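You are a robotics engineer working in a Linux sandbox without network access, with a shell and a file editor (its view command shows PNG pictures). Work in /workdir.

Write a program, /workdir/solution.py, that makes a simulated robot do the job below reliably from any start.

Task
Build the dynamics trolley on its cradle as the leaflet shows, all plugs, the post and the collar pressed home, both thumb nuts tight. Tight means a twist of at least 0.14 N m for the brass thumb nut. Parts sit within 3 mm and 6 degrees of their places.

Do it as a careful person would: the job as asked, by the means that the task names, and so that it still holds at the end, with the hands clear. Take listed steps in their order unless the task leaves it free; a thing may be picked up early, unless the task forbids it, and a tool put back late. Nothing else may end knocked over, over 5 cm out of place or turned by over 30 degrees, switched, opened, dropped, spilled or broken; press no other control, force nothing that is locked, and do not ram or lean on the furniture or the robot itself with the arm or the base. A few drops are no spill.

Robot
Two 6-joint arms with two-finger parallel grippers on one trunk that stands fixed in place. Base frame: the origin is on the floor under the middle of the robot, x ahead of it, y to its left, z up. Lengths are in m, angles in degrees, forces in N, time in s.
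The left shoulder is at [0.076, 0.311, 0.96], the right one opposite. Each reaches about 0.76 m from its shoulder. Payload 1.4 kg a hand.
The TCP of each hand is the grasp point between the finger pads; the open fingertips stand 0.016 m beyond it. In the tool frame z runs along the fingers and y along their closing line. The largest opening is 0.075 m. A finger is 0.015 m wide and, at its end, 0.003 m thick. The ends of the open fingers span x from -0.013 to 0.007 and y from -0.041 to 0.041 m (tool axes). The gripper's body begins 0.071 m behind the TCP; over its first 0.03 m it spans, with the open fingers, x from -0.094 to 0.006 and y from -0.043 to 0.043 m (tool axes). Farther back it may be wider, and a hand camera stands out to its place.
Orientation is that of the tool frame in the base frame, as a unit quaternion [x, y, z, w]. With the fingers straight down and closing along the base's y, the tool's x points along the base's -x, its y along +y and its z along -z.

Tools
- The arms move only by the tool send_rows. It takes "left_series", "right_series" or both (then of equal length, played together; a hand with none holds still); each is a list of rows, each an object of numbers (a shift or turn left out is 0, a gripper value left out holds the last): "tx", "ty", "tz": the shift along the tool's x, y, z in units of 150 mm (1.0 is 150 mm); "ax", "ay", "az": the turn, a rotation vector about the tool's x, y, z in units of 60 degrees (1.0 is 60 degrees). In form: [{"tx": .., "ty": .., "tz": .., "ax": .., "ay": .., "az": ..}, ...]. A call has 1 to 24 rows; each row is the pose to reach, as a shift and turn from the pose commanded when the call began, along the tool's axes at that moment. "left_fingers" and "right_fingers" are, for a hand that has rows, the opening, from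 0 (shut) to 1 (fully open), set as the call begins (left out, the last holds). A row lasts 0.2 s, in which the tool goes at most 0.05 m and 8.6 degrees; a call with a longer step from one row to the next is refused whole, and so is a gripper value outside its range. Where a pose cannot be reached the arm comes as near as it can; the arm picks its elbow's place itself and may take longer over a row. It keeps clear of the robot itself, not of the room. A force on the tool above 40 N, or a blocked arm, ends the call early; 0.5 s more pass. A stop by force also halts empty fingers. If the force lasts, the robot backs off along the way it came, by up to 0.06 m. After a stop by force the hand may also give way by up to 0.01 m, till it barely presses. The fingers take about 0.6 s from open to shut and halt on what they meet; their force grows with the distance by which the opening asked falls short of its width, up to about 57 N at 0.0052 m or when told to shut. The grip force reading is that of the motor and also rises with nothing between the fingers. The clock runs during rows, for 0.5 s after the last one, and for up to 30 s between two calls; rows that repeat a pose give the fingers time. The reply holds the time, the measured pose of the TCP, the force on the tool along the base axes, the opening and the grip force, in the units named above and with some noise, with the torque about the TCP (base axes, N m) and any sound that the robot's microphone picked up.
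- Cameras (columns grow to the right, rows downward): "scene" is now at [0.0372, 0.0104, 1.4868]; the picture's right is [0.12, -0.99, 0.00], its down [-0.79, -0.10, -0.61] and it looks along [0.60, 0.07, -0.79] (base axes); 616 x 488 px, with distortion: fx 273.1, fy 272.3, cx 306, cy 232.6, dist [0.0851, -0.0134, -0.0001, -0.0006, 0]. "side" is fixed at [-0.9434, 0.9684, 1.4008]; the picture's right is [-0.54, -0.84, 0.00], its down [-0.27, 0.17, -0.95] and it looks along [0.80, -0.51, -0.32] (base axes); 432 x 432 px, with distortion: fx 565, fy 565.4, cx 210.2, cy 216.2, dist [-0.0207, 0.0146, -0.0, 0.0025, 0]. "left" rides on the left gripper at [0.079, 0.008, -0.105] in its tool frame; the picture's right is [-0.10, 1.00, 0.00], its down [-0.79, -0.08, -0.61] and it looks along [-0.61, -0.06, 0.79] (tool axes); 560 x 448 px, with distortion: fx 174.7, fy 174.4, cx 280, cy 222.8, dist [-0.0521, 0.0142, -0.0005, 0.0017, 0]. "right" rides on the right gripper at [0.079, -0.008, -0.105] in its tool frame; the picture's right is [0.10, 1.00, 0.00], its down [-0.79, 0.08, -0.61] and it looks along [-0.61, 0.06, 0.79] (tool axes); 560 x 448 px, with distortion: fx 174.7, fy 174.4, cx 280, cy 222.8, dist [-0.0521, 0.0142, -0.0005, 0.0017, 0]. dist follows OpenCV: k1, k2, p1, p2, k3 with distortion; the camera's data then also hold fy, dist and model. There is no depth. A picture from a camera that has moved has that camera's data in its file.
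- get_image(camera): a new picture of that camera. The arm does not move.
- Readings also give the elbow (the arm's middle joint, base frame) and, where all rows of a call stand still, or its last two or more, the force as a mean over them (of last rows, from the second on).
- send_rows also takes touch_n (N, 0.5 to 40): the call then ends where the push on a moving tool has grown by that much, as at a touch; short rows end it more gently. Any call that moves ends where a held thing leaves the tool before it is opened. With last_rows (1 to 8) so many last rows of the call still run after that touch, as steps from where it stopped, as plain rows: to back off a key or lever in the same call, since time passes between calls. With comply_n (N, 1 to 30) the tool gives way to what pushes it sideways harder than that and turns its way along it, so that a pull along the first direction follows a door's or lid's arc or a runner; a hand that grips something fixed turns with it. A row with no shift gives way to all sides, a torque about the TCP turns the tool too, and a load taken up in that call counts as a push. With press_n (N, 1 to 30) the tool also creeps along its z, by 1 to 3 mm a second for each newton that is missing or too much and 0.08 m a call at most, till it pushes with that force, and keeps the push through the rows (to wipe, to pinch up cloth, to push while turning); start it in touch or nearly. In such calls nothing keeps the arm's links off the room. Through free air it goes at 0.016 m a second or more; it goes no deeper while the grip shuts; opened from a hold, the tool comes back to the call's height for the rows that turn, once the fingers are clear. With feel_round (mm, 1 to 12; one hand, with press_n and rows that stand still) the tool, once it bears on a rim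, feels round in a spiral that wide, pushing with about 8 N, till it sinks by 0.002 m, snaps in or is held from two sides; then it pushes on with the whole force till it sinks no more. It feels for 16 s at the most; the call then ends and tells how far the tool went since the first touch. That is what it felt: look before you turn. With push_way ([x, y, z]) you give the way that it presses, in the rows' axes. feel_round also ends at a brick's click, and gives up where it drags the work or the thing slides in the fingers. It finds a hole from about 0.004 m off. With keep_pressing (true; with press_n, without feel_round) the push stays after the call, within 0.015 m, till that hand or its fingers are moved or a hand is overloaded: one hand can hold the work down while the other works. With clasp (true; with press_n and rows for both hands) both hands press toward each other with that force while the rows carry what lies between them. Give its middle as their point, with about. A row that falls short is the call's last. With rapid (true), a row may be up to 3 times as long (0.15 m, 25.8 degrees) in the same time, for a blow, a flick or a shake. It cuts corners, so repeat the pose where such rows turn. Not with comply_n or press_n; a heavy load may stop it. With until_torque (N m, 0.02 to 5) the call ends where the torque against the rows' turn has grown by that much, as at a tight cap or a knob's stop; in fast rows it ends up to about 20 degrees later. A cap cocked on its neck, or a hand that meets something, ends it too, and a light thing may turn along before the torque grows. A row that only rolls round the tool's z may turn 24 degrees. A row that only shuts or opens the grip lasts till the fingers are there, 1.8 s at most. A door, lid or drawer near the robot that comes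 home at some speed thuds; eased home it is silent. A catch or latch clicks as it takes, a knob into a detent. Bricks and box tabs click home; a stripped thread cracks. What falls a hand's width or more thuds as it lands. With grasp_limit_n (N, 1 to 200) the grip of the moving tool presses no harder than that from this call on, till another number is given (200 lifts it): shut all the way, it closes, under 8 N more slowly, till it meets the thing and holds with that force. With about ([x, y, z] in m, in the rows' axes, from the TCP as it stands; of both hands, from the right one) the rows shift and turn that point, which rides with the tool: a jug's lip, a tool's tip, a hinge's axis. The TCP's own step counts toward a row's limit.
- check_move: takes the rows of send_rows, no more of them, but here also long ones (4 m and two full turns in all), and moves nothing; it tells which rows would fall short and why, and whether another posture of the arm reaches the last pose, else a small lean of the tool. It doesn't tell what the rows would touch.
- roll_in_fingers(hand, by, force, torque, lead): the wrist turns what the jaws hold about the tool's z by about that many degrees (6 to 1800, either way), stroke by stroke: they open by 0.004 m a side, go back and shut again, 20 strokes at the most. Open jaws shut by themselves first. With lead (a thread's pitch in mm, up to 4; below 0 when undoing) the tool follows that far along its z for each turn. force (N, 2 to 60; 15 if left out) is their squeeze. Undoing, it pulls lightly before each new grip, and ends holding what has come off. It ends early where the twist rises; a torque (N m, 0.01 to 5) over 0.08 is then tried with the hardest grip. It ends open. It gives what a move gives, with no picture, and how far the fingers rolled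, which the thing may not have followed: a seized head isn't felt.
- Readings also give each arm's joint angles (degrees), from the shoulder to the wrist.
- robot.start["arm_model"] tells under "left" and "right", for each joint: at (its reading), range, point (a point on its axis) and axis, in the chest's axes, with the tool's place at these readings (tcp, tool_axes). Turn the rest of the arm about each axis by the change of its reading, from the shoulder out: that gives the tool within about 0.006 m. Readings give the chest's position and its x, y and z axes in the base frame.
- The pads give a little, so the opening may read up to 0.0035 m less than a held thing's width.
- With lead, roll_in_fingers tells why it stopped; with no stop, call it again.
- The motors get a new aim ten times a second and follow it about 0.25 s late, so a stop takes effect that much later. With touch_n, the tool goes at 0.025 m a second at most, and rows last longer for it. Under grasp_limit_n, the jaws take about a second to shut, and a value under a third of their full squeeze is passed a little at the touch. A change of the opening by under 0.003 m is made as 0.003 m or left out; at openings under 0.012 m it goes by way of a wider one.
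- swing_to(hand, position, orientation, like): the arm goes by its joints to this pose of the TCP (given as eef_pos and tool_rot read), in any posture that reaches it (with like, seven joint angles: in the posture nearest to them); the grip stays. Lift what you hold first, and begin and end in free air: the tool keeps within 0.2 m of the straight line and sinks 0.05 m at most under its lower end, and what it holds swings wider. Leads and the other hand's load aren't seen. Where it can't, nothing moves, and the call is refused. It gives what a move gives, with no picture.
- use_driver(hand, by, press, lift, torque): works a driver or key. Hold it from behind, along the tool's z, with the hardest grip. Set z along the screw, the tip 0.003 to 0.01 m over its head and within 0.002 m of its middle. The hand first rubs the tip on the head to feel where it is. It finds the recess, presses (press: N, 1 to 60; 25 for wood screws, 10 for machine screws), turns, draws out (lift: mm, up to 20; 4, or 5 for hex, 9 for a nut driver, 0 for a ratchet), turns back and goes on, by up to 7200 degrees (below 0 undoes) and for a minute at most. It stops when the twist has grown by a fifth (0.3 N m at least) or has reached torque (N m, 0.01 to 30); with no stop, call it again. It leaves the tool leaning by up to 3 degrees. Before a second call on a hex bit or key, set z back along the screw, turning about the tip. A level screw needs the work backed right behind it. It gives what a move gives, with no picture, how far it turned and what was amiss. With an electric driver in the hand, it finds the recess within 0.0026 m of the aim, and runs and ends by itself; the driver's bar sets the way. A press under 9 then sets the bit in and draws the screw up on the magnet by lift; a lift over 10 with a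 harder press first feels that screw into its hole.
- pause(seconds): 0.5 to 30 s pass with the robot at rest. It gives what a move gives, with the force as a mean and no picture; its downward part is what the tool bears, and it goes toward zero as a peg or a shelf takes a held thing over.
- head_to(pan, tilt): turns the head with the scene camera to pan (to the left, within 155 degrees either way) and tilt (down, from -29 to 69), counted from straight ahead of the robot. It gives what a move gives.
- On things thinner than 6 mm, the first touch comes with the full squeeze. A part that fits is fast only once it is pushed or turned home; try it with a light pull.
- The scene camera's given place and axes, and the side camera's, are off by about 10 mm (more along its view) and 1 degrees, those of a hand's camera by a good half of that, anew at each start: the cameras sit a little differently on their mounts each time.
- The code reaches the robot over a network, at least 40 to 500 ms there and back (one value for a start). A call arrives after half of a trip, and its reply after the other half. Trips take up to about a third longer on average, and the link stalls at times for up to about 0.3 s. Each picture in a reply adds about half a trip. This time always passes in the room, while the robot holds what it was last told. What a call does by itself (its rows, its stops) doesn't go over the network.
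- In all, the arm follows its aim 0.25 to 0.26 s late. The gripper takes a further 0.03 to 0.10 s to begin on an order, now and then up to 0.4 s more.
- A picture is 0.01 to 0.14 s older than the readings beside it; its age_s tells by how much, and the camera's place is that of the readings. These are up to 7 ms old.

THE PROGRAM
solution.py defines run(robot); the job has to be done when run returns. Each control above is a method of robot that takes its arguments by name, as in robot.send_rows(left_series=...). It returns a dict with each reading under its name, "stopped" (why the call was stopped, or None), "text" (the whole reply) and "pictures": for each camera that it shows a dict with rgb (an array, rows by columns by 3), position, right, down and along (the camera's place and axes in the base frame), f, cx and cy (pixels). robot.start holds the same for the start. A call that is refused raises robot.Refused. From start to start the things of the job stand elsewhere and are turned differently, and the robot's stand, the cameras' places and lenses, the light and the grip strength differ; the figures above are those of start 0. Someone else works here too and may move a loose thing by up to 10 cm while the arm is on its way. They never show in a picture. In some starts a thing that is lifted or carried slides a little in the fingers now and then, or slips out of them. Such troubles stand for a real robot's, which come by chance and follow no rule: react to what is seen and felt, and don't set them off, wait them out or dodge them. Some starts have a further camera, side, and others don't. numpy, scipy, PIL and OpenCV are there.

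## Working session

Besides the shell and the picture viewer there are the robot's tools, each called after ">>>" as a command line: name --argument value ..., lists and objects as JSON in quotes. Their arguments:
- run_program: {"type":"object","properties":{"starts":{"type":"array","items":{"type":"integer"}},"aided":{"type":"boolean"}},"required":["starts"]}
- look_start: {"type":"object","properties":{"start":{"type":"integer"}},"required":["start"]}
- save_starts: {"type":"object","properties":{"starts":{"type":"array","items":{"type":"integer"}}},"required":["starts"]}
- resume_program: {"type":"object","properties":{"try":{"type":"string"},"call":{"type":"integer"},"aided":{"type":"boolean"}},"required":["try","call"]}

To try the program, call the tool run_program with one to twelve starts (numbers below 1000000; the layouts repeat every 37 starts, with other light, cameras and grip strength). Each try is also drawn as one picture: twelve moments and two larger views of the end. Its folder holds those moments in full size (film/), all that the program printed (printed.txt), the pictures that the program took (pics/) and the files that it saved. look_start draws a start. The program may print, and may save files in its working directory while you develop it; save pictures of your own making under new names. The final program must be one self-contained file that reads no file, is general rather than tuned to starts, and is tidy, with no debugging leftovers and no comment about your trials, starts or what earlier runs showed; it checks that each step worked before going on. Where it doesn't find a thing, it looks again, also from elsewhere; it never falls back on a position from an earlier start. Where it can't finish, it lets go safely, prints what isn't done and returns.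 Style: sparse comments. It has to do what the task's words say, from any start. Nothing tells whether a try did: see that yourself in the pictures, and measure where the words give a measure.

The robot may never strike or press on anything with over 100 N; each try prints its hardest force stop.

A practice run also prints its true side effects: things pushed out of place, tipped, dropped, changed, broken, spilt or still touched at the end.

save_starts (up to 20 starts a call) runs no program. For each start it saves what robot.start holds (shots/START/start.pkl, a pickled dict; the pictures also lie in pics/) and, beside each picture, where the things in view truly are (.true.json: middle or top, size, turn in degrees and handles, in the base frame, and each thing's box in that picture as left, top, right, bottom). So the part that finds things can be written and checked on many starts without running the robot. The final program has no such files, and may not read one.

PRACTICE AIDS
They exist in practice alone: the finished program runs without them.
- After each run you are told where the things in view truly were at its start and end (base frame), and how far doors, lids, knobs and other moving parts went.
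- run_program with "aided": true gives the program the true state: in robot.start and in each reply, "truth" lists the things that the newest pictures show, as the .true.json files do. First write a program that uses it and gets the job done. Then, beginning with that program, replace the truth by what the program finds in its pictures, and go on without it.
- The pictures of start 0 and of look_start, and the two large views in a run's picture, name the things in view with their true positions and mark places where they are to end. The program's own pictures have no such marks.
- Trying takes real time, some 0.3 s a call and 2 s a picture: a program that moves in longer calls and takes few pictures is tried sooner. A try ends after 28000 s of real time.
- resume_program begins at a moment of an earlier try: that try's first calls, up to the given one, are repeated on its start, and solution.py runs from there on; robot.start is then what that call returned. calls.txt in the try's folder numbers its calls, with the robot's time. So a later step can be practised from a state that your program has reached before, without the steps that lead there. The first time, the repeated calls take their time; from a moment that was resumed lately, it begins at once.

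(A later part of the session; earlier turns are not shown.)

```bash
cd /workdir && cat src/h_find.py
```

```text
class Finder(Cell):
    """Finds the cradle, the boards and the parts."""

    HEAD_POSES = ((0, 52), (20, 48), (-20, 48), (0, 62))

    def __init__(self, robot):
        super().__init__(robot)
        self.kinds, self.parts, self.boards, self.memories = make_kinds(), [], [], []
        self.cradle = self.add('cradle', cradle_shape(), self.table, np.eye(4))
        self.chassis = self.add('chassis', chassis_shape(), self.cradle, np.eye(4), (0.6, 0.6, 0.2), (0.1, 0.1, 0.5))
        for extras, places in BOARDS:
            board = self.add('board', Shape(BOARD, *extras), self.table, np.eye(4))
            board.place = None
            self.boards.append(board)
            for name, place in places:
                kind = self.kinds[name]
                part = self.add(name, kind.shape, board, place, (0.6, 0.6, 0.3), (0.4, 0.4, 0.5))
                part.kind, part.turned, part.tries = kind, 0, 0
                part.seated = part.snapped = part.forced = part.stuck = part.slid = False
                self.parts.append(part)
        self.knob = self.add('stand', self.kinds['stand'].shape, self.boards[1], at(0, -25, 22))
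        self.studs = [self.add('stud', self.kinds['stud'].shape, self.chassis, at(52 * s, 0, 65)) for s in BOTH]
        for knob in [self.knob] + self.studs:
            knob.kind = self.kinds[knob.name]

    def add(self, name, shape, parent, local, shift=0, degrees=0):
        body = Body(self.belief, name, shape, parent, local, np.zeros(6))
        body.loosen(spread(shift, degrees))
        body.found, body.rested, body.missed, body.failed = True, body.pose, [], []
        self.things.append(body)
        return body

    def family(self, body):
        return [body] + [member for child in self.things if child.parent is body for member in self.family(child)]

    def park(self):
        for hand in self.hands:
            if np.abs(hand.q - hand.home).max() > 0.1:
                self.travel(hand, hand.home)

    def overview(self, pan, tilt):
        self.call(self.robot.head_to, pan=pan, tilt=tilt)
        picture = self.take_picture(None)
        self.head.put(None, picture.stated, np.zeros(6))
        self.head.loosen(spread((8, 8, 15), 1.0), picture.stated)
        return picture

    def top_view(self, picture, camera, height):
        """Points in a level plane over the table, and their tones as under a neutral light."""
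        grid = np.stack(np.meshgrid(np.arange(170, 900, 3.0), np.arange(-800, 800, 3.0), TABLE + height, indexing='ij'), -1)[:, :, 0]
        local = apply(inv(camera.pose), grid)
        uv = picture.project(local)
        tones, seen = lookup(picture.tones(0.7), uv), picture.inside(uv) & (local[..., 2] > 0)
        middle = seen & (np.abs(grid[..., 0] - 520) < 220) & (np.abs(grid[..., 1]) < 650)
        tones = tones - np.median(tones[middle], 0) + tone(1.07 * np.array(GREY))
        return grid, np.where(seen[..., None], tones, 9)

    @staticmethod
    def spots(grid, likeness, size, count):
        """The middles of the best patches of about that size."""
        score = cv2.GaussianBlur(likeness.astype(np.float32), (0, 0), size / 10)
        for _ in range(count):
            k = np.unravel_index(score.argmax(), score.shape)
            if score[k] > 0.08:
                yield grid[k]
            score[norm(grid - grid[k]) < size] = 0

    def guess(self, picture, camera, body, poses, reach, blur):
        """Tries the body at each pose with level shifts within reach; returns the best scores and shifted poses."""
        bodies, scores, shifted = self.bodies(), np.zeros(len(poses)), list(poses)
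        wanted = [bodies.index(b) for b in self.family(body)]
        for n, pose in enumerate(poses):
            body.local = inv(body.parent.pose) @ pose
            outline = Outline(picture, camera.pose, [(b.shape, b.pose) for b in bodies], wanted, 2.0)
            if len(outline.uv) >= 10:
                pick = self.belief.random.permutation(len(outline.uv))[:160]
                slope = outline.slope[pick, :, :2]
                line = np.linspace(-reach, reach, min(int(reach * np.median(norm(slope)) / blur) * 2 + 3, 31))
                shifts = np.array(list(itertools.product(line, line)))
                uv = outline.uv[pick] + np.einsum('nij,kj->kni', slope, shifts)
                score = (outline.match(uv, blur, 1.2 * blur + 0.5, pick) - 0.15).sum(1) / np.sqrt(len(pick))
                scores[n], shifted[n] = score.max(), at(*shifts[score.argmax()]) @ pose
        body.local = inv(body.parent.pose) @ shifted[scores.argmax()]
        return scores, shifted

    def viewpoints(self, hand, point, distance, aside=-0.3):
        """Tool poses from which the hand's camera sees the point clear of the fingers, the sight lines, and their lengths."""
        heading = np.degrees(np.arctan2(*(point - hand.chain.points[0])[1::-1]))
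        yaws = np.array([at(*point) @ turn(EZ, heading + a) for a in range(-100, 101, 20)])
        pitches = np.array([turn(EY, 180 - a) for a in range(-15, 106, 15)])
        rolls = np.array([turn(EZ, a) for a in range(-120, 121, 30)])
        backs = np.array([at(*-hand.mount[:3, 3] - k * distance * unit(np.array([aside, 0, 1]))) for k in (1, 1.2, 1.45, 1.75, 2.1)])
        tools = (yaws[:, None, None, None] @ pitches[:, None, None] @ rolls[:, None] @ backs).reshape(-1, 4, 4)
        tools = tools[hand.room(tools) > 8]
        if len(tools):
            tools = tools[self.gaps(tools, hand_points(hand.name, hand.opening, False), 25) >= 25]
        sights = point - (tools @ hand.mount)[:, :3, 3]
        return tools, unit(sights), norm(sights)

    def view(self, hand, point, distance, choice=0):
        """Takes the camera to a viewpoint; each choice looks from another side."""
        tools, sights, lengths = self.viewpoints(hand, point, distance)
        costs = 50 * (lengths / distance + sights[:, 2]) + 0.15 * np.degrees(np.abs(hand.joints(tools) - hand.home)[:, 3:]).sum(1)
        for _ in range(choice if len(tools) else 0):
            costs += 100 * (sights @ sights[costs.argmin()] > 0.83)
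        for T in tools[np.argsort(costs)]:
            if self.clearance(hand, [hand.joints(T)], 20)[0] >= 20:
                self.travel(hand, T)
                return True
        return False

    def nearest_hands(self, point):
        return sorted(self.hands, key=lambda hand: norm(hand.chain.points[0] - point))

    def on_table(self):
        return [b for root in [self.cradle] + self.boards + self.parts if root.parent is self.table and root.found for b in self.family(root)]

    def surroundings(self, part):
        root = part
        while root.parent in self.things:
            root = root.parent
        if root is part and part.parent not in self.hands:
            return [b for b in self.on_table() if b is not part and norm(b.pose[:3, 3] - part.pose[:3, 3]) < 300]
        return [b for b in self.family(root) if b is not part]

    def showing(self, part, eyes):
        """How well a part's edges match the last pictures of some hands."""
        bodies, total, count = self.bodies(), 0, 0
        for eye in eyes:
            outline = Outline(eye.picture, eye.camera.pose, [(b.shape, b.pose) for b in bodies], [bodies.index(part)])
            if len(outline.uv):
                share = min(len(outline.uv), 60)
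                total, count = total + share * outline.match().mean(), count + share
        return total / (count + 5)

    def locate(self, part, eyes, guesses, frame=None, trust=1):
        """Fits a part to those pictures from one guess after another, till it shows well.

        A guess is a place and its doubt; trust is put in the first one."""
        before, best = self.belief.save(), (-np.inf, None, None)
        for n, (local, doubt) in enumerate(guesses):
            for order in itertools.permutations(eyes) if n else [eyes]:
                self.belief.restore(before)
                part.local = local
                part.loosen(doubt, frame)
                for eye in order:
                    self.belief.fit(eye.picture, eye.camera, self.bodies(), [part])
                score, jump = self.showing(part, eyes), norm((part.local - local)[:3] @ np.r_[part.shape.centre, 1])
                merit = score - 0.01 * jump - 0.03 * max(jump - 9, 0)
                merit -= 0.16 * trust / len(eyes) + 0.15 * (n > 2) if n else 0.01 * jump
                if merit > best[0]:
                    best = merit, score, self.belief.save()
            if best[0] > (0.63 if n < 2 else 0.2) and (n or trust):
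                break
        self.belief.restore(best[2])
        return best[1]

    def find_fixtures(self):
        fixtures = [(self.cradle, BLUE, 45, 150)] + [(board, WOOD, 22, 260) for board in self.boards]
        for pan, tilt in self.HEAD_POSES:
            picture = self.overview(pan, tilt)
            for body, *_ in fixtures:
                body.local = at(z=-2000)
            for body, colour, height, size in fixtures:
                grid, tones = self.top_view(picture, self.head, height)
                spots = self.spots(grid, likeness(tones, colour), size, 3)
                poses = [at(x, y, TABLE) @ turn(EZ, yaw) for x, y, _ in spots for yaw in range(-138, -40, 6)]
                self.guess(picture, self.head, body, poses, 36, 1.6)
                body.put(self.table, body.local, spread((25, 25, 0.2), (0.05, 0.05, 4)))
            scores = self.belief.see(picture, self.head, self.bodies(), self.on_table())
            if all(scores.get(body, 0) > 0.45 for body, *_ in fixtures):
                self.table.shape, self.room.shape = room_shapes(*self.cradle.pose[:2, 3])
                return scores
        raise Trouble('the cradle and the boards were not found')

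    def look_over(self, hand, fixture):
        for choice in range(3):
            self.view(hand, fixture.middle, 270, choice)
            scores = self.look(hand, *self.family(fixture))
            if scores.get(fixture, 0) > 0.45:
                return scores
        raise Trouble(f'the {hand.name} camera does not show the {fixture.name}')

    def survey(self):
        for hand in self.hands:
            self.swing(hand, hand.q)
        for hand in self.hands:
            self.travel(hand, hand.home)
        seen = self.find_fixtures()
        for hand, board in zip(self.hands, sorted(self.boards, key=lambda b: -b.pose[1, 3])):
            for fixture in (board, self.cradle):
                seen.update((body, max(score, seen.get(body, 0))) for body, score in self.look_over(hand, fixture).items())
            self.travel(hand, hand.home)
        for part in self.parts:
            if seen.get(part, 0) < 0.25:
                self.lose(part)
        for board in self.boards:
            board.place = inv(self.cradle.pose) @ board.pose

    def is_bedded(self):
        corners = self.chassis.shape.corners
        return norm(apply(self.chassis.local, corners) - corners).max() < 4

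    def looks_bedded(self, hand):
        """Whether the chassis lies in its cradle, or fits a new picture clearly better on top of the cradle's stops."""
        picture = self.take_picture(hand)
        before, was_bedded, fits = self.belief.save(), self.is_bedded(), []
        askew = [at(130 * s) @ turn(EZ, 3.5 * t) @ turn(EY, 1.3 * s) @ at(-130 * s) for s in BOTH for t in BOTH]
        for n, local in enumerate([np.eye(4), self.chassis.local] + askew):
            self.belief.restore(before)
            self.chassis.put(self.cradle, local, spread((2, 3, 1.5), (2.5, 0.6, 1.5)) if n else spread(0.2, 0.1))
            self.belief.see(picture, hand.camera, self.bodies(), self.on_table())
            merit = self.showing(self.chassis, [hand]) + self.showing(self.cradle, [hand]) + 0.1 * self.is_bedded()
            fits.append((merit, self.belief.save()))
        self.belief.restore(max(fits, key=lambda fit: fit[0])[1])
        if was_bedded and self.is_bedded():
            self.belief.restore(before)
        return self.is_bedded()

    def lose(self, part):
        """Takes a part out of the known scene, and keeps where it has last been and where it has last rested."""
        if part.found:
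            part.near = part.middle
            part.rested = part.rested if part.parent in self.hands else part.pose
        part.put(self.table, at(z=-2000), np.zeros(6))
        part.found = False

    def memorise(self):
        """Keeps the first and the latest picture of the table, against which a strayed part shows."""
        self.park()
        self.memories[1:] = [(self.overview(*self.HEAD_POSES[0]).tones(0.7), [body.pose for body in self.things])]

    def news(self, picture, tones, poses):
        """How much each pixel has darkened or changed its hue since such a picture, but for where known things have come or gone."""
        change = picture.tones(0.7) - tones
        change = np.clip(10 * norm(np.minimum(change - np.median(change, (0, 1)), (0, 9, 9))) - 0.4, 0, 1).astype(np.float32)
        known = [apply(hand.pose, hand_shape(hand.name, 90).corners) for hand in self.hands]
        for body, pose in zip(self.things, poses):
            known += [apply(T, body.shape.corners) for T in (pose, body.rested, body.pose) if norm((pose - body.pose)[:3, 3]) > 8]
        for corners in known:
            hull = cv2.convexHull(picture.project(apply(inv(self.head.pose), corners)).astype(np.int32))
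            cv2.polylines(cv2.fillConvexPoly(change, hull, 0), [hull], True, 0, 5)
        return change

    def strange(self, picture, colour, memories):
        """Where on the table the head sees a change, or a small patch of a colour, that nothing known explains."""
        grid, tones = self.top_view(picture, self.head, 18)
        eye = self.head.pose[:3, 3]
        colours = cast(eye, unit(grid - eye).reshape(-1, 3), [(b.shape, b.pose) for b in self.bodies()])[2].reshape(grid.shape)
        known = tone(cv2.GaussianBlur(np.abs(colours).astype(np.float32), (0, 0), 1))
        way = tone(np.array(colour)) - known
        share = np.clip(((tones - known) * way).sum(-1) / ((way ** 2).sum(-1) + 0.03), 0, 1.3)
        like = np.minimum(share, 1) * np.exp(-0.5 * (norm(tones - known - share[..., None] * way) / 0.2) ** 2)
        plain = (colours[..., 0] >= 0) & (self.table.shape.distance(apply(inv(self.table.pose), grid), 30) < 24)
        like = np.maximum(like - cv2.medianBlur((like * plain * 255).astype(np.uint8), 25) / 255, 0)
        if memories:
            change = np.mean([self.news(picture, *memory) for memory in memories], 0)
            like += 0.7 * lookup(change, picture.project(apply(inv(self.head.pose), grid)))[..., 0]
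        return grid, like * plain

    def likely_spots(self, part):
        """The spots, on the head's sight lines, at which a lost part may be."""
        for n, (pan, tilt) in enumerate(self.HEAD_POSES):
            self.park()
            picture = self.overview(pan, tilt)
            for board in self.boards:
                board.loosen(spread((12, 12, 0), (0, 0, 2)))
            self.belief.see(picture, self.head, self.bodies(), self.on_table())
            grid, like = self.strange(picture, part.kind.colour, [] if n else self.memories)
            like *= 0.3 + 0.7 * np.exp(-(norm((grid - part.near)[..., :2]) / 200) ** 4)
            spots = list(self.spots(grid, like, 30, 3))
            for k, reach in itertools.product(range(len(spots)), (2, 1.2) if part.kind.shape.radius > 40 else ()):
                spots[k] = np.average(grid, (0, 1), like ** 2 * (norm(grid - spots[k]) < reach * part.kind.shape.radius))
            eye, middle = self.head.pose[:3, 3], apply(part.rested, part.kind.shape.centre)
            spots.insert(part.kind.shows > 0, eye + (middle - eye) * (grid[0, 0, 2] - eye[2]) / (middle[2] - eye[2]))
            yield from spots

    def floors(self, spot):
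        """The places on the table, or on what stands there, over which the head would see a small thing at that spot."""
        sight = self.head.pose[:3, 3] - spot
        line = spot + np.arange(0, 96, 4.0)[:, None] * sight / sight[2]
        columns = line[:, None] - np.arange(0, 22.0)[:, None] * EZ
        solid = self.gaps(np.eye(4), columns[:, :, None], 1) < 0.5
        found = [np.r_[spot[:2], self.table.pose[2, 3]]] if not solid[0, :15].any() else []
        for column, hits in zip(columns, solid):
            floor = column[hits.argmax()]
            if hits.argmax() > 4 and all(abs(floor[2] - other[2]) > 5 for other in found):
                found.append(floor)
        return np.array(found[:5] or [np.r_[spot[:2], TABLE + height] for height in (0, 22)])

    def inspect(self, part, spot):
        """Looks at a spot from several sides and puts the part there as it fits best; returns the evidence that it is there."""
        evidence = (self.trace_post if part.name == 'post' else self.trace)(part, self.nearest_hands(spot)[0], self.floors(spot))
        margin = np.r_[part.middle - self.table.shape.low[0], self.table.shape.high[0] - part.middle][[0, 1, 3, 4]].min()
        return (evidence - 0.2 * self.was_missed(part)) * (margin > 2)

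    def trace(self, part, hand, floors):
        kind, size = part.kind, part.kind.shape.radius
        notch, middle = min(10, 500 / size), apply(part.rested, kind.shape.centre)
        poses = [at(*floor) @ turn(EZ, yaw) @ rest for floor in floors for rest in resting_poses(kind)
                 if not (kind.plug and rest[2, 2] > 0.97 and floor[2] < TABLE + 5)
                 for yaw in np.arange(0, notch if kind.round and abs(rest[2, 2]) > 0.9 else 360, notch)]
        if norm(floors - middle).min() < size + 25:
            poses += [at(*middle) @ turn(EZ, k * notch / 2) @ at(*-middle) @ part.rested for k in range(-8, 9)]
        total, views = 0, []
        for second in (False, True):
            self.lose(part)
            point = apply(poses[0], kind.shape.centre) if second else floors.mean(0) + 10 * EZ
            if not self.view(hand, point, max(170, 2.2 * size), second + len(part.missed) % 3):
                return 0
            self.look(hand, *self.on_table())
            views.append((hand.picture, hand.camera.pose))
            reach, blur = (5, 1.0) if second else (max(22, 0.35 * size), 1.6)
            scores, poses = self.guess(hand.picture, hand.camera, part, poses, reach, blur)
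            order = np.argsort(-(total + scores))[:50]
            total, poses = (total + scores)[order], [poses[k] for k in order]
        part.put(self.table, inv(self.table.pose) @ poses[0], spread((2, 2, 0.8), (1.5, 1.5, 5)))
        score = self.belief.see(hand.picture, hand.camera, self.bodies(), [part]).get(part, 0)
        self.mind_pins(part, views)
        return 0.5 * score + 0.06 * total[0]

    def post_guesses(self, post, floors):
        """Middles and axes of the post as it may stand or lie thereabouts, or lean in one of its holes."""
        heights = np.unique(np.r_[floors[:, 2], self.table.pose[2, 3] + np.array([0, 22])].round())
        feet = np.array([(*floors.mean(0)[:2] + d, z) for d in itertools.product(range(-80, 81, 4), repeat=2) for z in heights])
        feet = feet[np.abs(self.gaps(np.eye(4), feet[:, None] + 2 * EZ, 4) - 2) < 1.1]
        ways = [(29.5, EZ)] + [(5.6, turn(EZ, yaw)[:3, 0]) for yaw in range(0, 180, 12)]
        guesses = [(feet + height * EZ, np.tile(axis, (len(feet), 1))) for height, axis in ways]
        axes = np.array([(turn(EZ, yaw) @ turn(EY, lean))[:3, 2] for lean in range(0, 41, 8) for yaw in range(0, 360, 15)])
        for mouth in (self.boards[1].pose @ dict(BOARDS[1][1])['post'], post.carrier.pose @ post.place):
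            guesses += [(mouth[:3, 3] + out * axes, axes) for out in (16.5, 21.5, 26.5, 29.5)]
        return map(np.vstack, zip(*guesses))

    def trace_post(self, post, hand, floors):
        """The shiny post has no sure edges, so it is fitted to what it covers in three views."""
        self.lose(post)
        random, bodies, covers, point = self.belief.random, self.bodies(), [], floors.mean(0) + 15 * EZ
        for choice in range(3):
            if not self.view(hand, point, 190, choice + len(post.missed) % 2):
                return 0
            self.look(hand, *self.on_table())
            wanted = [bodies.index(body) for body in self.things + [self.table]]
            covers.append(Cover(hand.picture, hand.camera.pose, [(b.shape, b.pose) for b in bodies], wanted))
            middles, axes = self.post_guesses(post, floors)
            for size in (0, 2.5, 1.4, 0.8):
                if size:
                    middles, axes = np.repeat([middles, axes], 40, 1)
                    middles += random.normal(0, size, middles.shape) * (1, 1, 0)
                    axes = Rotation.from_rotvec(random.normal(0, size / 25, (len(axes), 1)) * EZ).apply(axes)
                    axes[(axes[:, 2] < 0.1) & (random.random(len(axes)) < 0.3)] *= -1
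                each = np.array([cover.by_post(middles, axes, size > 0) for cover in covers])
                scores = each.mean(0) + np.sort(each, 0)[:2].mean(0)
                best = np.argsort(-scores)[:40]
                middles, axes = middles[best], axes[best]
            point = middles[0] if scores.max() > 100 and norm(middles[0] - point) < 130 else point
        pose = at(*middles[0]) @ turn(unit(np.cross(EZ, axes[0])), np.degrees(np.arccos(min(axes[0, 2], 1)))) @ at(z=-16.5)
        post.put(self.table, inv(self.table.pose) @ pose, spread((1, 1, 0.6), 1))
        return scores.max() / 300

    @staticmethod
    def was_missed(part):
        """Whether the part could not be had where it is thought to be."""
        return any(norm(place - part.middle) < 25 for place in part.missed)

    def mind_pins(self, part, views):
        """A loose plug's block looks the same several ways round. Its shiny pins and eye, which show as faint streaks, tell which."""
        if part.name not in ('keeper', 'tow eye', 'buffer') or part.pose[2, 2] > 0.97:
            return
        shape, turns = part.shape, [np.eye(4), turn(EX, 180)]
        wires = [(middle + z * EZ, EZ) for middle in shape.centres[-4::2] for z in range(-4, 2)]
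        if part.name == 'tow eye':
            wires += [(shape.centres[1] + 6 * R[:3, 0], R[:3, 1]) for R in (turn(EZ, a) for a in range(80, 281, 20))]
            turns = [T @ turn(EY, a) for T in turns for a in range(0, 360, 90)]
        places, ways = np.array(wires).swapaxes(0, 1)

        def evidence(local):
            pose, total = part.parent.pose @ local, 0
            if apply(pose, shape.corners)[:, 2].min() < apply(part.pose, shape.corners)[:, 2].min() - 2:
                return -np.inf
            points, scene = apply(pose, places), [(shape, pose)] + [(b.shape, b.pose) for b in self.things if b is not part]
            for picture, camera in views:
                sights = unit(points - camera[:3, 3])
                body, solid, _ = cast(camera[:3, 3], sights, scene)
                lines = points[:, None] + unit(np.cross(sights, ways @ pose[:3, :3].T))[:, None] * np.arange(-5, 6)[:, None]
                tones = lookup(picture.tones(0.5), picture.project(apply(inv(camera), lines)))[..., 0]
                streaks = np.abs(tones - np.linspace(tones[:, 0], tones[:, -1], 11, axis=1))[:, 2:-2].max(1)
                clear = (body == 0) & (solid > 0) & (np.abs(tones[:, 0] - tones[:, -1]) < 0.3)
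                total += (np.minimum(streaks, 0.35) - 0.11) @ clear
            return total

        best = max((part.local @ at(*shape.centres[0]) @ T @ at(*-shape.centres[0]) for T in turns), key=evidence)
        if angle(best, part.local) > 45:
            part.put(part.parent, best, spread((1, 1, 0.6), (1.5, 1.5, 2)))

    def search(self, part):
        """Inspects one likely spot after another; returns the hand that has found the part."""
        self.lose(part)
        tried, sure = [], max(part.kind.shows, 0.1) + 0.35

        def is_at(spot, least):
            evidence = self.inspect(part, spot)
            tried.append((evidence, spot))
            if evidence <= least:
                self.lose(part)
            part.found = evidence > least
            return part.found

        for spot in self.likely_spots(part):
            if all(norm(spot - other) > 15 for _, other in tried) and is_at(spot, sure):
                return self.nearest_hands(spot)[0]
        evidence, spot = max(tried, key=lambda entry: entry[0], default=(0, None))
        if evidence > sure - 0.15 and is_at(spot, sure - 0.2):
            return self.nearest_hands(spot)[0]
        raise Trouble(f'the {part.name} was not found')

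    def refind(self, part):
        """Looks from two sides whether a part is about where it should be, and searches for it if not; returns the hand that looked."""
        doubts = sum((part.parent is self.table, self.was_missed(part), (part.kind.shows < 0) * (1 + (part.parent is not part.carrier))))
        if part.found and doubts < 2:
            part.loosen(spread((3, 3, 2), 5))
            point = part.middle
            hand, scores, views = self.nearest_hands(point)[0], [], []
            for choice in range(2):
                if self.view(hand, point, 170, choice):
                    scores.append(self.look(hand, *self.surroundings(part), part).get(part, 0))
                    views.append((hand.picture, hand.camera.pose))
            if scores and max(scores) > part.kind.shows + 0.2 and np.mean(scores) > part.kind.shows + 0.08:
                self.mind_pins(part, views)
                return hand
        return self.search(part)


def resting_poses(kind):
    """The ways in which a part can lie on a level surface, with its middle over the origin."""
    hard = [s for s in kind.shape.solids if s.hard]
    middle = np.average([s.corners.mean(0) for s in hard], 0, [s.hull.volume for s in hard])
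    planes = Solid(np.vstack([s.corners for s in hard]), None).planes
    heights = -(planes[:, :3] @ middle + planes[:, 3])
    poses, downs = [], []
    for k in np.argsort(heights):
        down = planes[k, :3]
        stable = (planes[:, :3] @ (middle + heights[k] * down) + planes[:, 3]).max() < 0.01
        if stable and all((kind.same[:, :3, :3] @ other @ down).max() < 0.97 for other in downs):
            downs.append(down)
            T = np.eye(4)
            side = unit(np.cross(down, (0.36, 0.48, 0.8)))
            T[:3, :3] = side, np.cross(side, down), -down
            poses.append(at(z=heights[k]) @ T @ at(*-middle))
    return poses
```

```bash
cd /workdir && cat src/l_run.py && cat solution.py
```

```text
class Builder(Turner):
    """Works through the leaflet and deals with what goes wrong."""

    ATTEMPTS = 9

    def __init__(self, robot):
        super().__init__(robot)
        self.todo = list(STEPS)

    def pick_up(self, part, whim):
        """Takes a part in hand; returns the grips that bring it to its seat."""
        if part.kind.thin and part.parent is self.knob.parent:
            self.draw_near(part, whim)
        _, grips = self.plan(part, None, whim)
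        if grips is None:
            part.missed.append(part.middle)
            raise Trouble(f'no grip brings the {part.name} to its place')
        self.grasp(part, grips[0])
        return grips

    def pass_card(self, card, whim):
        """Passes the card from hand to hand till it can be set in, with a good look before each step."""
        for _ in range(5):
            self.examine(card)
            _, grips = self.plan(card, self.grip_on(card), whim)
            if grips is None:
                break
            if len(grips) > 1:
                self.hand_over(card, grips[1])
            if len(grips) < 3:
                return
        raise Trouble('no grip brings the card to its place')

    def bring(self, part, attempt):
        """Takes a part from wherever it is to its seat; returns the hands that have it in view."""
        whim, grips = 0.5 * min(attempt, 3), None
        if self.holder(part) and not part.kind.thin:
            if attempt % 3 != 2 and not part.slid:
                _, grips = self.plan(part, self.grip_on(part), whim)
            if grips is None:
                self.set_down(part)
        if part.snapped or part.stuck:
            return []
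        if not self.holder(part):
            if attempt or not part.found:
                eye = self.refind(part)
                if self.is_home(part) or part.kind.pressed and self.is_started(part) and attempt % 3 != 2:
                    return [eye]
            grips = self.pick_up(part, whim)
        if part.kind.thin and (grips is None or len(grips) > 1):
            self.pass_card(part, whim)
        else:
            for grip in grips[1:]:
                self.hand_over(part, grip)
            if attempt and part.kind.plug:
                self.examine(part)
        eyes = self.insert(part)
        self.release(part)
        return eyes

    def come_to_rest(self, hand):
        with contextlib.suppress(Trouble):
            self.relax(hand)
        part = hand.held
        if part and part.parent is not hand:
            hand.held = None
        elif part and not self.grips_something(hand):
            if hand.opening > 1.5:
                # It still hangs by a pin or an edge.
                part.slid, hand.width, hand.emptied = True, hand.opening, False
            else:
                hand.held = None
                self.lose(part)
        if not hand.synced:
            self.swing(hand, hand.q + hand.bias)

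    def get_clear(self, hand):
        other, part = self.other(hand), hand.held
        if not part and other.held and norm(hand.pose[:3, 3] - other.pose[:3, 3]) < 150:
            self.back_off(hand, other.held)
        elif part and (part.snapped or part.stuck or part.kind.pressed and self.is_started(part)):
            self.release(part)
        elif self.clearance(hand, [hand.q], 10)[0] < 10:
            if part:
                self.draw_out(part)
                self.slide(hand, at(z=part.travel + 10) @ hand.pose, 6, free=False)
            else:
                self.let_go(hand)

    def withdraw(self):
        """Gets both hands into free air, whatever they were doing."""
        loaded_first = sorted(self.hands, key=lambda hand: -norm(hand.aim - hand.q))
        empty_first = sorted(self.hands, key=lambda hand: hand.held is not None)
        for action, hands in ((self.come_to_rest, loaded_first), (self.get_clear, empty_first)):
            for hand in hands:
                with contextlib.suppress(Trouble):
                    action(hand)

    def persist(self, what, action):
        """Calls an action with the number of the attempt till it works."""
        for attempt in range(self.ATTEMPTS):
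            try:
                if attempt:
                    self.withdraw()
                return action(attempt)
            except FAULTS as trouble:
                print(f'{what.capitalize()}, attempt {attempt + 1}: {trouble}.')
        raise Trouble(f'{what} failed')

    def lean(self, card):
        """Lets the card go in a little aslant, as its slot allows, if the arms are too short to hold it upright there."""
        poses, widths, costs, *_ = card.kind.grips
        for degrees, hand in itertools.product((0, 1.5, -1.5, 3, -3, 4.5, -4.5), self.hands):
            stand = Stand(self, hand, card, card.carrier.pose @ card.place @ turn(EX, degrees), poses, widths, card.travel + 18, 1)
            stand.costs[stand.room < 4] = np.inf
            if len(stand.choice(costs, 6)) == 6:
                card.place = card.place @ turn(EX, degrees)
                return

    def mount(self, name, carrier, place, travel):
        part = self.current = min((p for p in self.parts if p.name == name and not p.seated), key=lambda p: not p.found)
        part.carrier, part.place, part.travel = next(b for b in self.things if b.name == carrier), place, travel

        if part.kind.thin:
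            self.lean(part)

        def fit(attempt):
            if not attempt:
                self.memorise()
            eyes = self.bring(part, attempt) if not part.seated else []
            if not part.seated:
                self.confirm(part, eyes, attempt > 2)
            for eye in eyes[1:]:
                self.travel(eye, eye.home)

        self.persist(f'fitting the {name}', fit)
        if name == 'nut':
            self.persist('tightening the nut', lambda attempt: self.tighten(part))
        if name == 'clip':
            # A plug can snap in a little aslant, which would show on the card.
            self.persist('pressing the clip flat', lambda attempt: attempt > 1 or self.poke(part, attempt))
        self.persist('bedding the chassis', lambda attempt: attempt > 2 or self.bed_chassis())

    def build(self):
        self.persist('looking round', lambda attempt: self.survey())
        while self.todo:
            self.mount(*self.todo[0])
            del self.todo[0]
        self.persist('putting the board back', self.put_back)
        self.persist('parking the hands', lambda attempt: self.park())

    def give_up(self):
        """Lays down what is held and takes the hands away, as far as that can be done."""
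        def lay_down():
            for part in filter(self.holder, self.parts):
                self.set_down(part)

        for action in (self.withdraw, lay_down, self.put_back, self.park):
            try:
                action()
            except FAULTS as trouble:
                print(f'While clearing away: {trouble}.')


def run(robot):
    builder = Builder(robot)
    try:
        builder.build()
    except Trouble as trouble:
        builder.give_up()
        print(f'Stopped: {trouble}. Not done:', ', '.join(name for name, *_ in builder.todo) or 'parking the hands')
    else:
        print('The trolley is built.' if builder.is_bedded() else 'Not done: the trolley is built, but lies askew on its cradle.')
import sys; sys.path.insert(0,'/workdir/dev')
from lib import *
Dev=talkative(TOP)
def run(robot):
    r=Rec(robot,334); c=load('/workdir/runs/049_start342/s334.pkl',r)
    c.studs=[c.add('stud',c.kinds['stud'].shape,c.chassis,at(52*s,0,65)) for s in BOTH]
    for k in c.studs: k.kind=c.kinds['stud']
    with quiet():
        try:
            c.persist('bedding the chassis', lambda attempt: attempt > 2 or c.bed_chassis())
            c.say([t for t in r.last_truth if 'trolley' in t['name'] or 'cradle' in t['name'] or 'ballast' in t['name']])
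            c.park(); c.say('END')
        except Exception: traceback.print_exc(file=sys.stdout)
```

```bash
cd /workdir && cat src/i_plan.py
```

```text
Grip = collections.namedtuple('Grip', 'hand pose width')
Grips = collections.namedtuple('Grips', 'poses widths costs plain overhangs')
PAD = np.array([(x, 0, z) for x in np.arange(-9.7, 5.6) for z in np.arange(-9.5, 16) if x > -4.5 - (16 - z)])
TIPS = np.array([(-4.7, 0, 16), (5.8, 0, 16)])
PLAY = 7.0


def make_grips(kind):
    """Tool poses in the part's frame with their widths and with costs that grow as the hold gets poorer.

    plain marks a thinned choice; overhangs tell how far beside a plug's pins the pads bear."""
    grips = []
    for frame, half, axes in kind.holds:
        for k, degrees, flip in itertools.product(map('xyz'.index, axes), range(0, 360, 10), BOTH):
            closing = flip * np.eye(3)[k]
            ahead = turn(np.eye(3)[k], degrees)[:3, :3] @ np.eye(3)[k - 1]
            facing = np.eye(4)
            facing[:3, :3] = np.c_[np.cross(closing, ahead), closing, ahead]
            reach = np.abs(ahead) @ half
            depths = np.arange(min(reach + 2.5, 13), max(3 - reach, -13), -0.5)
            points = hand_points('left', 2 * half[k] + 4)
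            points = points[(points[:, 2] > -25) | (np.arange(len(points)) % 5 == 0)]
            for aside in (1, -2, -5, 4) if len(depths) else ():
                tools = facing @ np.array([at(aside, 0, depth - 16) for depth in depths])
                deepest = bisect.bisect(tools, False, key=lambda T: kind.bulk.distance(apply(frame @ T, points), 3).min() > 1.2)
                for n, T in enumerate(tools[deepest::5 if reach < 9 else 7]):
                    pad = apply(T, PAD)
                    pad = pad[(np.abs(pad) <= np.maximum(half, 2.5)).all(1)]
                    if len(pad) >= 17 and kind.bulk.distance(apply(frame @ T, points), 3).min() > 1.2:
                        middle = apply(frame, pad.mean(0))
                        lever = np.cross(middle - kind.shape.centre, frame[:3, k]) * (1, 1, 1 if kind.flips else 0.3)
                        cost = 70 / len(pad) + 0.025 * norm(lever) + 0.05 * abs(aside - 1)
                        plain = degrees % 30 == 0 and aside == 1 and n % 2 == 0
                        grips.append((frame @ T, 2 * half[k], cost, plain, norm(np.maximum(np.abs(middle[:2]) - kind.row, 0))))
    return Grips(*map(np.array, zip(*grips)))


def unlikeness(poses, others):
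    """About how far, in mm, the pads lie apart in two poses of the tool."""
    return (np.abs(poses - others) * (25, 25, 25, 1)).max((-2, -1))


def stand_off(part, grip, back=-EZ):
    """How far the hand has to back away from a grip, along a direction in its own frame, to be clear of the part."""
    points = hand_points(grip.hand.name, 0)
    return next((d for d in range(18, 75, 4) if part.shape.distance(apply(grip.pose, points + d * back), 4).min() >= 4), 75)


class Stand:
    """How well a hand, with each of some grips, gets at a part in a given pose."""

    def __init__(self, cell, hand, part, pose, grips, widths, lift, strain, rocked=False):
        self.cell, self.hand, self.part, self.widths = cell, hand, part, widths
        self.lifts = np.array([at(z=z) for z in np.arange(0, lift + 8, 8.0)])
        self.tools = pose @ part.kind.same @ grips[:, None]
        room = np.minimum(hand.room(self.tools), hand.room(self.lifts[-1] @ self.tools))
        for x, y in itertools.product(BOTH, BOTH) if rocked and part.kind.corner.any() else ():
            room = np.minimum(room, hand.room(self.lifts[-1] @ pose @ part.kind.rocked(x, y) @ inv(pose) @ self.tools) + 3)
        lean = np.degrees(np.arccos(np.clip(-self.tools[..., 2, 2], -1, 1)))
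        q = np.nan_to_num(np.degrees(hand.joints(self.tools)))
        # A leaning tool and a stretched arm both make the hand soft and clumsy.
        costs = strain * ((lean / 40) ** 2 + 0.006 * np.maximum(60 - q[..., 2], 0) ** 2) + np.abs(q[..., 5]) / 300
        costs += 0.12 * np.maximum(16 - room, 0) + np.maximum(5 - room, 0)
        self.costs, self.room = np.where((room > -2) & (lean < 82), costs, np.inf), room
        i, s = np.nonzero(self.costs < np.inf)
        if len(i):
            gaps = cell.gaps(self.tools[i, s], hand_points(hand.name, widths[i] + PLAY, False), 5, [part])
            self.costs[i, s] += np.where(gaps > 0, 0.1 * (5 - gaps), np.inf)
        self.checked = np.zeros(self.costs.shape, bool)

    def best(self, i):
        """The cost and the tool's pose for one grip, after a close check of the clearance."""
        while True:
            s = self.costs[i].argmin()
            if self.checked[i, s] or self.costs[i, s] == np.inf:
                return self.costs[i, s], self.tools[i, s]
            points = hand_points(self.hand.name, self.widths[i] + PLAY)
            gap = self.cell.gaps(self.lifts @ self.tools[i, s], points, 5, [self.part]).min()
            self.costs[i, s] += 0.1 * (5 - gap) ** 2 + 6 * max(1.3 - gap, 0) if gap > 0 else np.inf
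            self.checked[i, s] = True

    def choice(self, extra, count):
        """The best grips here, no two alike."""
        found = []
        for i in np.argsort(self.costs.min(1) + extra):
            if len(found) >= count or self.costs[i].min() == np.inf:
                break
            if (unlikeness(self.tools[found, 0], self.tools[i, 0]) > 5.5).all() and self.best(i)[0] < np.inf:
                found.append(i)
        return found


class Planner(Finder):
    """Chooses the grips that bring a part to its seat, from hand to hand if need be."""

    HANDOVER = 3.0

    def plan(self, part, holding=None, whim=0.0):
        """Returns a cost and the grips in turn. holding is the grip in which the part already is; whim varies the choice."""
        kind, seat = part.kind, part.carrier.pose @ part.place
        poses, widths, costs, plain, overhangs = kind.grips
        costs = costs + whim * self.belief.random.random(len(costs))
        for pose in part.failed:
            costs += unlikeness(poses[:, None], kind.same @ pose).min(1) < 9
        if holding:
            poses, widths = np.r_[poses, [holding.pose]], np.r_[widths, holding.width]
            costs, plain, overhangs = np.r_[costs, 0], np.r_[plain, False], np.r_[overhangs, 0]
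        strain = 1.5 if kind.pressed else 1.0
        seats = {h: Stand(self, h, part, seat, poses, widths, part.travel + 10, strain, True) for h in self.hands}
        for stand in seats.values():
            stand.costs += 0.12 * overhangs[:, None]
        queue, order, starts, best = [], itertools.count(), {}, (np.inf, None)
        if holding:
            best = seats[holding.hand].best(len(poses) - 1)[0], [holding]
            starts[holding.hand] = [(0.0, len(poses) - 1, holding)]
        for hand in () if holding else self.hands:
            pick = Stand(self, hand, part, part.pose, poses, widths, 24, 0.5)

            def start(i):
                cost, tool = pick.best(i)
                return cost + costs[i], i, Grip(hand, inv(part.pose) @ tool, widths[i])

            floor = pick.costs.min(1) + seats[hand].costs.min(1) + costs
            for i in np.argsort(floor):
                if floor[i] < best[0] and start(i)[0] + seats[hand].best(i)[0] < best[0]:
                    best = start(i)[0] + seats[hand].best(i)[0], [start(i)[2]]
            if best[0] > self.HANDOVER + 2:
                starts[hand] = [start(i) for i in pick.choice(costs, 70)]
        if best[0] < self.HANDOVER + 2:
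            return best
        ends = {h: seats[h].choice(costs - 0.12 * overhangs, 90) for h in self.hands}
        least = {h: min([seats[h].best(i)[0] + costs[i] for i in ends[h]], default=np.inf) for h in self.hands}
        rest = {h: self.HANDOVER + min(least[self.other(h)], least[h] + self.HANDOVER + 0.4) for h in self.hands}
        for hand, options in starts.items():
            for cost, i, grip in options:
                heapq.heappush(queue, (cost + rest[hand], next(order), cost, i, [grip], False))
        middle = np.flatnonzero(plain & (costs < 1.6))
        same = kind.same[::2] if kind.round else kind.same
        done = set()
        while queue and queue[0][0] < best[0]:
            _, _, cost, i, chain, last = heapq.heappop(queue)
            grip = chain[-1]
            if not last and ((grip.hand, i) in done or len(done) >= 150):
                continue
            if len(chain) > 1 and (self.hands_gap(*chain[-2:]) < 2.5 or self.meeting(part, *chain[-2:]) is None):
                continue
            if last:
                return cost, chain
            done.add((grip.hand, i))
            taker = self.other(grip.hand)
            others = np.union1d(middle if len(chain) < 3 else [], ends[taker]).astype(int)
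            tools = same @ poses[others, None]
            gaps = self.rough_gaps(grip, taker, tools, widths[others])
            for n, j in enumerate(others):
                for s in np.argsort(-gaps[n])[:3]:
                    if gaps[n, s] > 2.5:
                        total = cost + self.HANDOVER + costs[j] + 0.15 * (8 - gaps[n, s])
                        longer = chain + [Grip(taker, tools[n, s], widths[j])]
                        if j in ends[taker]:
                            whole = total + seats[taker].best(j)[0]
                            heapq.heappush(queue, (whole, next(order), whole, j, longer, True))
                        if len(chain) < 3:
                            heapq.heappush(queue, (total + rest[taker], next(order), total, j, longer, False))
        return best

    @staticmethod
    def rough_gaps(grip, taker, tools, widths):
        """Distances between a hand that grips and the other hand at many poses."""
        gaps = np.full(tools.shape[:2], -1.0)
        n, s = np.nonzero(tools[..., :3, 2] @ grip.pose[:3, 2] < 0.6)
        shape = hand_shape(grip.hand.name, round(grip.width + PLAY / 2))
        for fine, stride in ((False, 1), (True, 7)):
            if len(n):
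                points = hand_points(taker.name, widths[n] + PLAY / 2, fine)[:, ::stride]
                gaps[n, s] = shape.distance(apply(inv(grip.pose) @ tools[n, s], points), 8).min(1)
                n, s = n[gaps[n, s] > 2.5], s[gaps[n, s] > 2.5]
        return gaps

    @staticmethod
    def hands_gap(first, second):
        """The least distance between two hands on one part, as either opens and backs away."""
        backing, least = np.array([at(z=-z) for z in (0, 10, 22, 40)]), 8
        for one, two in ((first, second), (second, first)):
            points = apply(inv(one.pose) @ two.pose @ backing, hand_points(two.hand.name, two.width + PLAY))
            least = min(least, hand_shape(one.hand.name, round(one.width)).distance(points, 8).min())
            if least < 2.5:
                break
        return least

    def meeting(self, part, giver, taker, spare=10):
        """A pose of the part over the free table at which both hands hold it at ease, or None."""
        random = np.random.default_rng(1)
        poses = np.tile(np.eye(4), (2500, 1, 1))
        poses[:, :3, :3] = Rotation.random(len(poses), random).as_matrix()
        poses[:, :3, 3] = random.uniform((-170, -60, 130), (-100, 60, 260), (len(poses), 3)) + self.cradle.pose[:3, 3] * (1, 0.5, 1)
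        room = np.minimum(giver.hand.room(poses @ giver.pose), taker.hand.room(poses @ taker.pose))
        good = np.flatnonzero(room > spare)
        poses, room = poses[good], room[good]
        for grip in (giver, taker) if len(good) else ():
            room = np.minimum(room, grip.hand.room(poses @ grip.pose @ at(z=-25 - stand_off(part, grip))))
        for k in np.argsort(0.05 * poses[:, 2, 3] - np.minimum(room, 28))[:25]:
            tools = [poses[k] @ grip.pose for grip in (giver, taker)]
            free = min(self.gaps(T, hand_points(grip.hand.name, 75), 25, [part]) for T, grip in zip(tools, (giver, taker)))
            joints = giver.hand.joints(tools[0]), taker.hand.joints(tools[1])
            if room[k] > spare and free >= 15 + spare and self.arms_gap(giver.hand, *joints, 30, links_only=True) >= 10 + spare:
                return poses[k]
        return None
```

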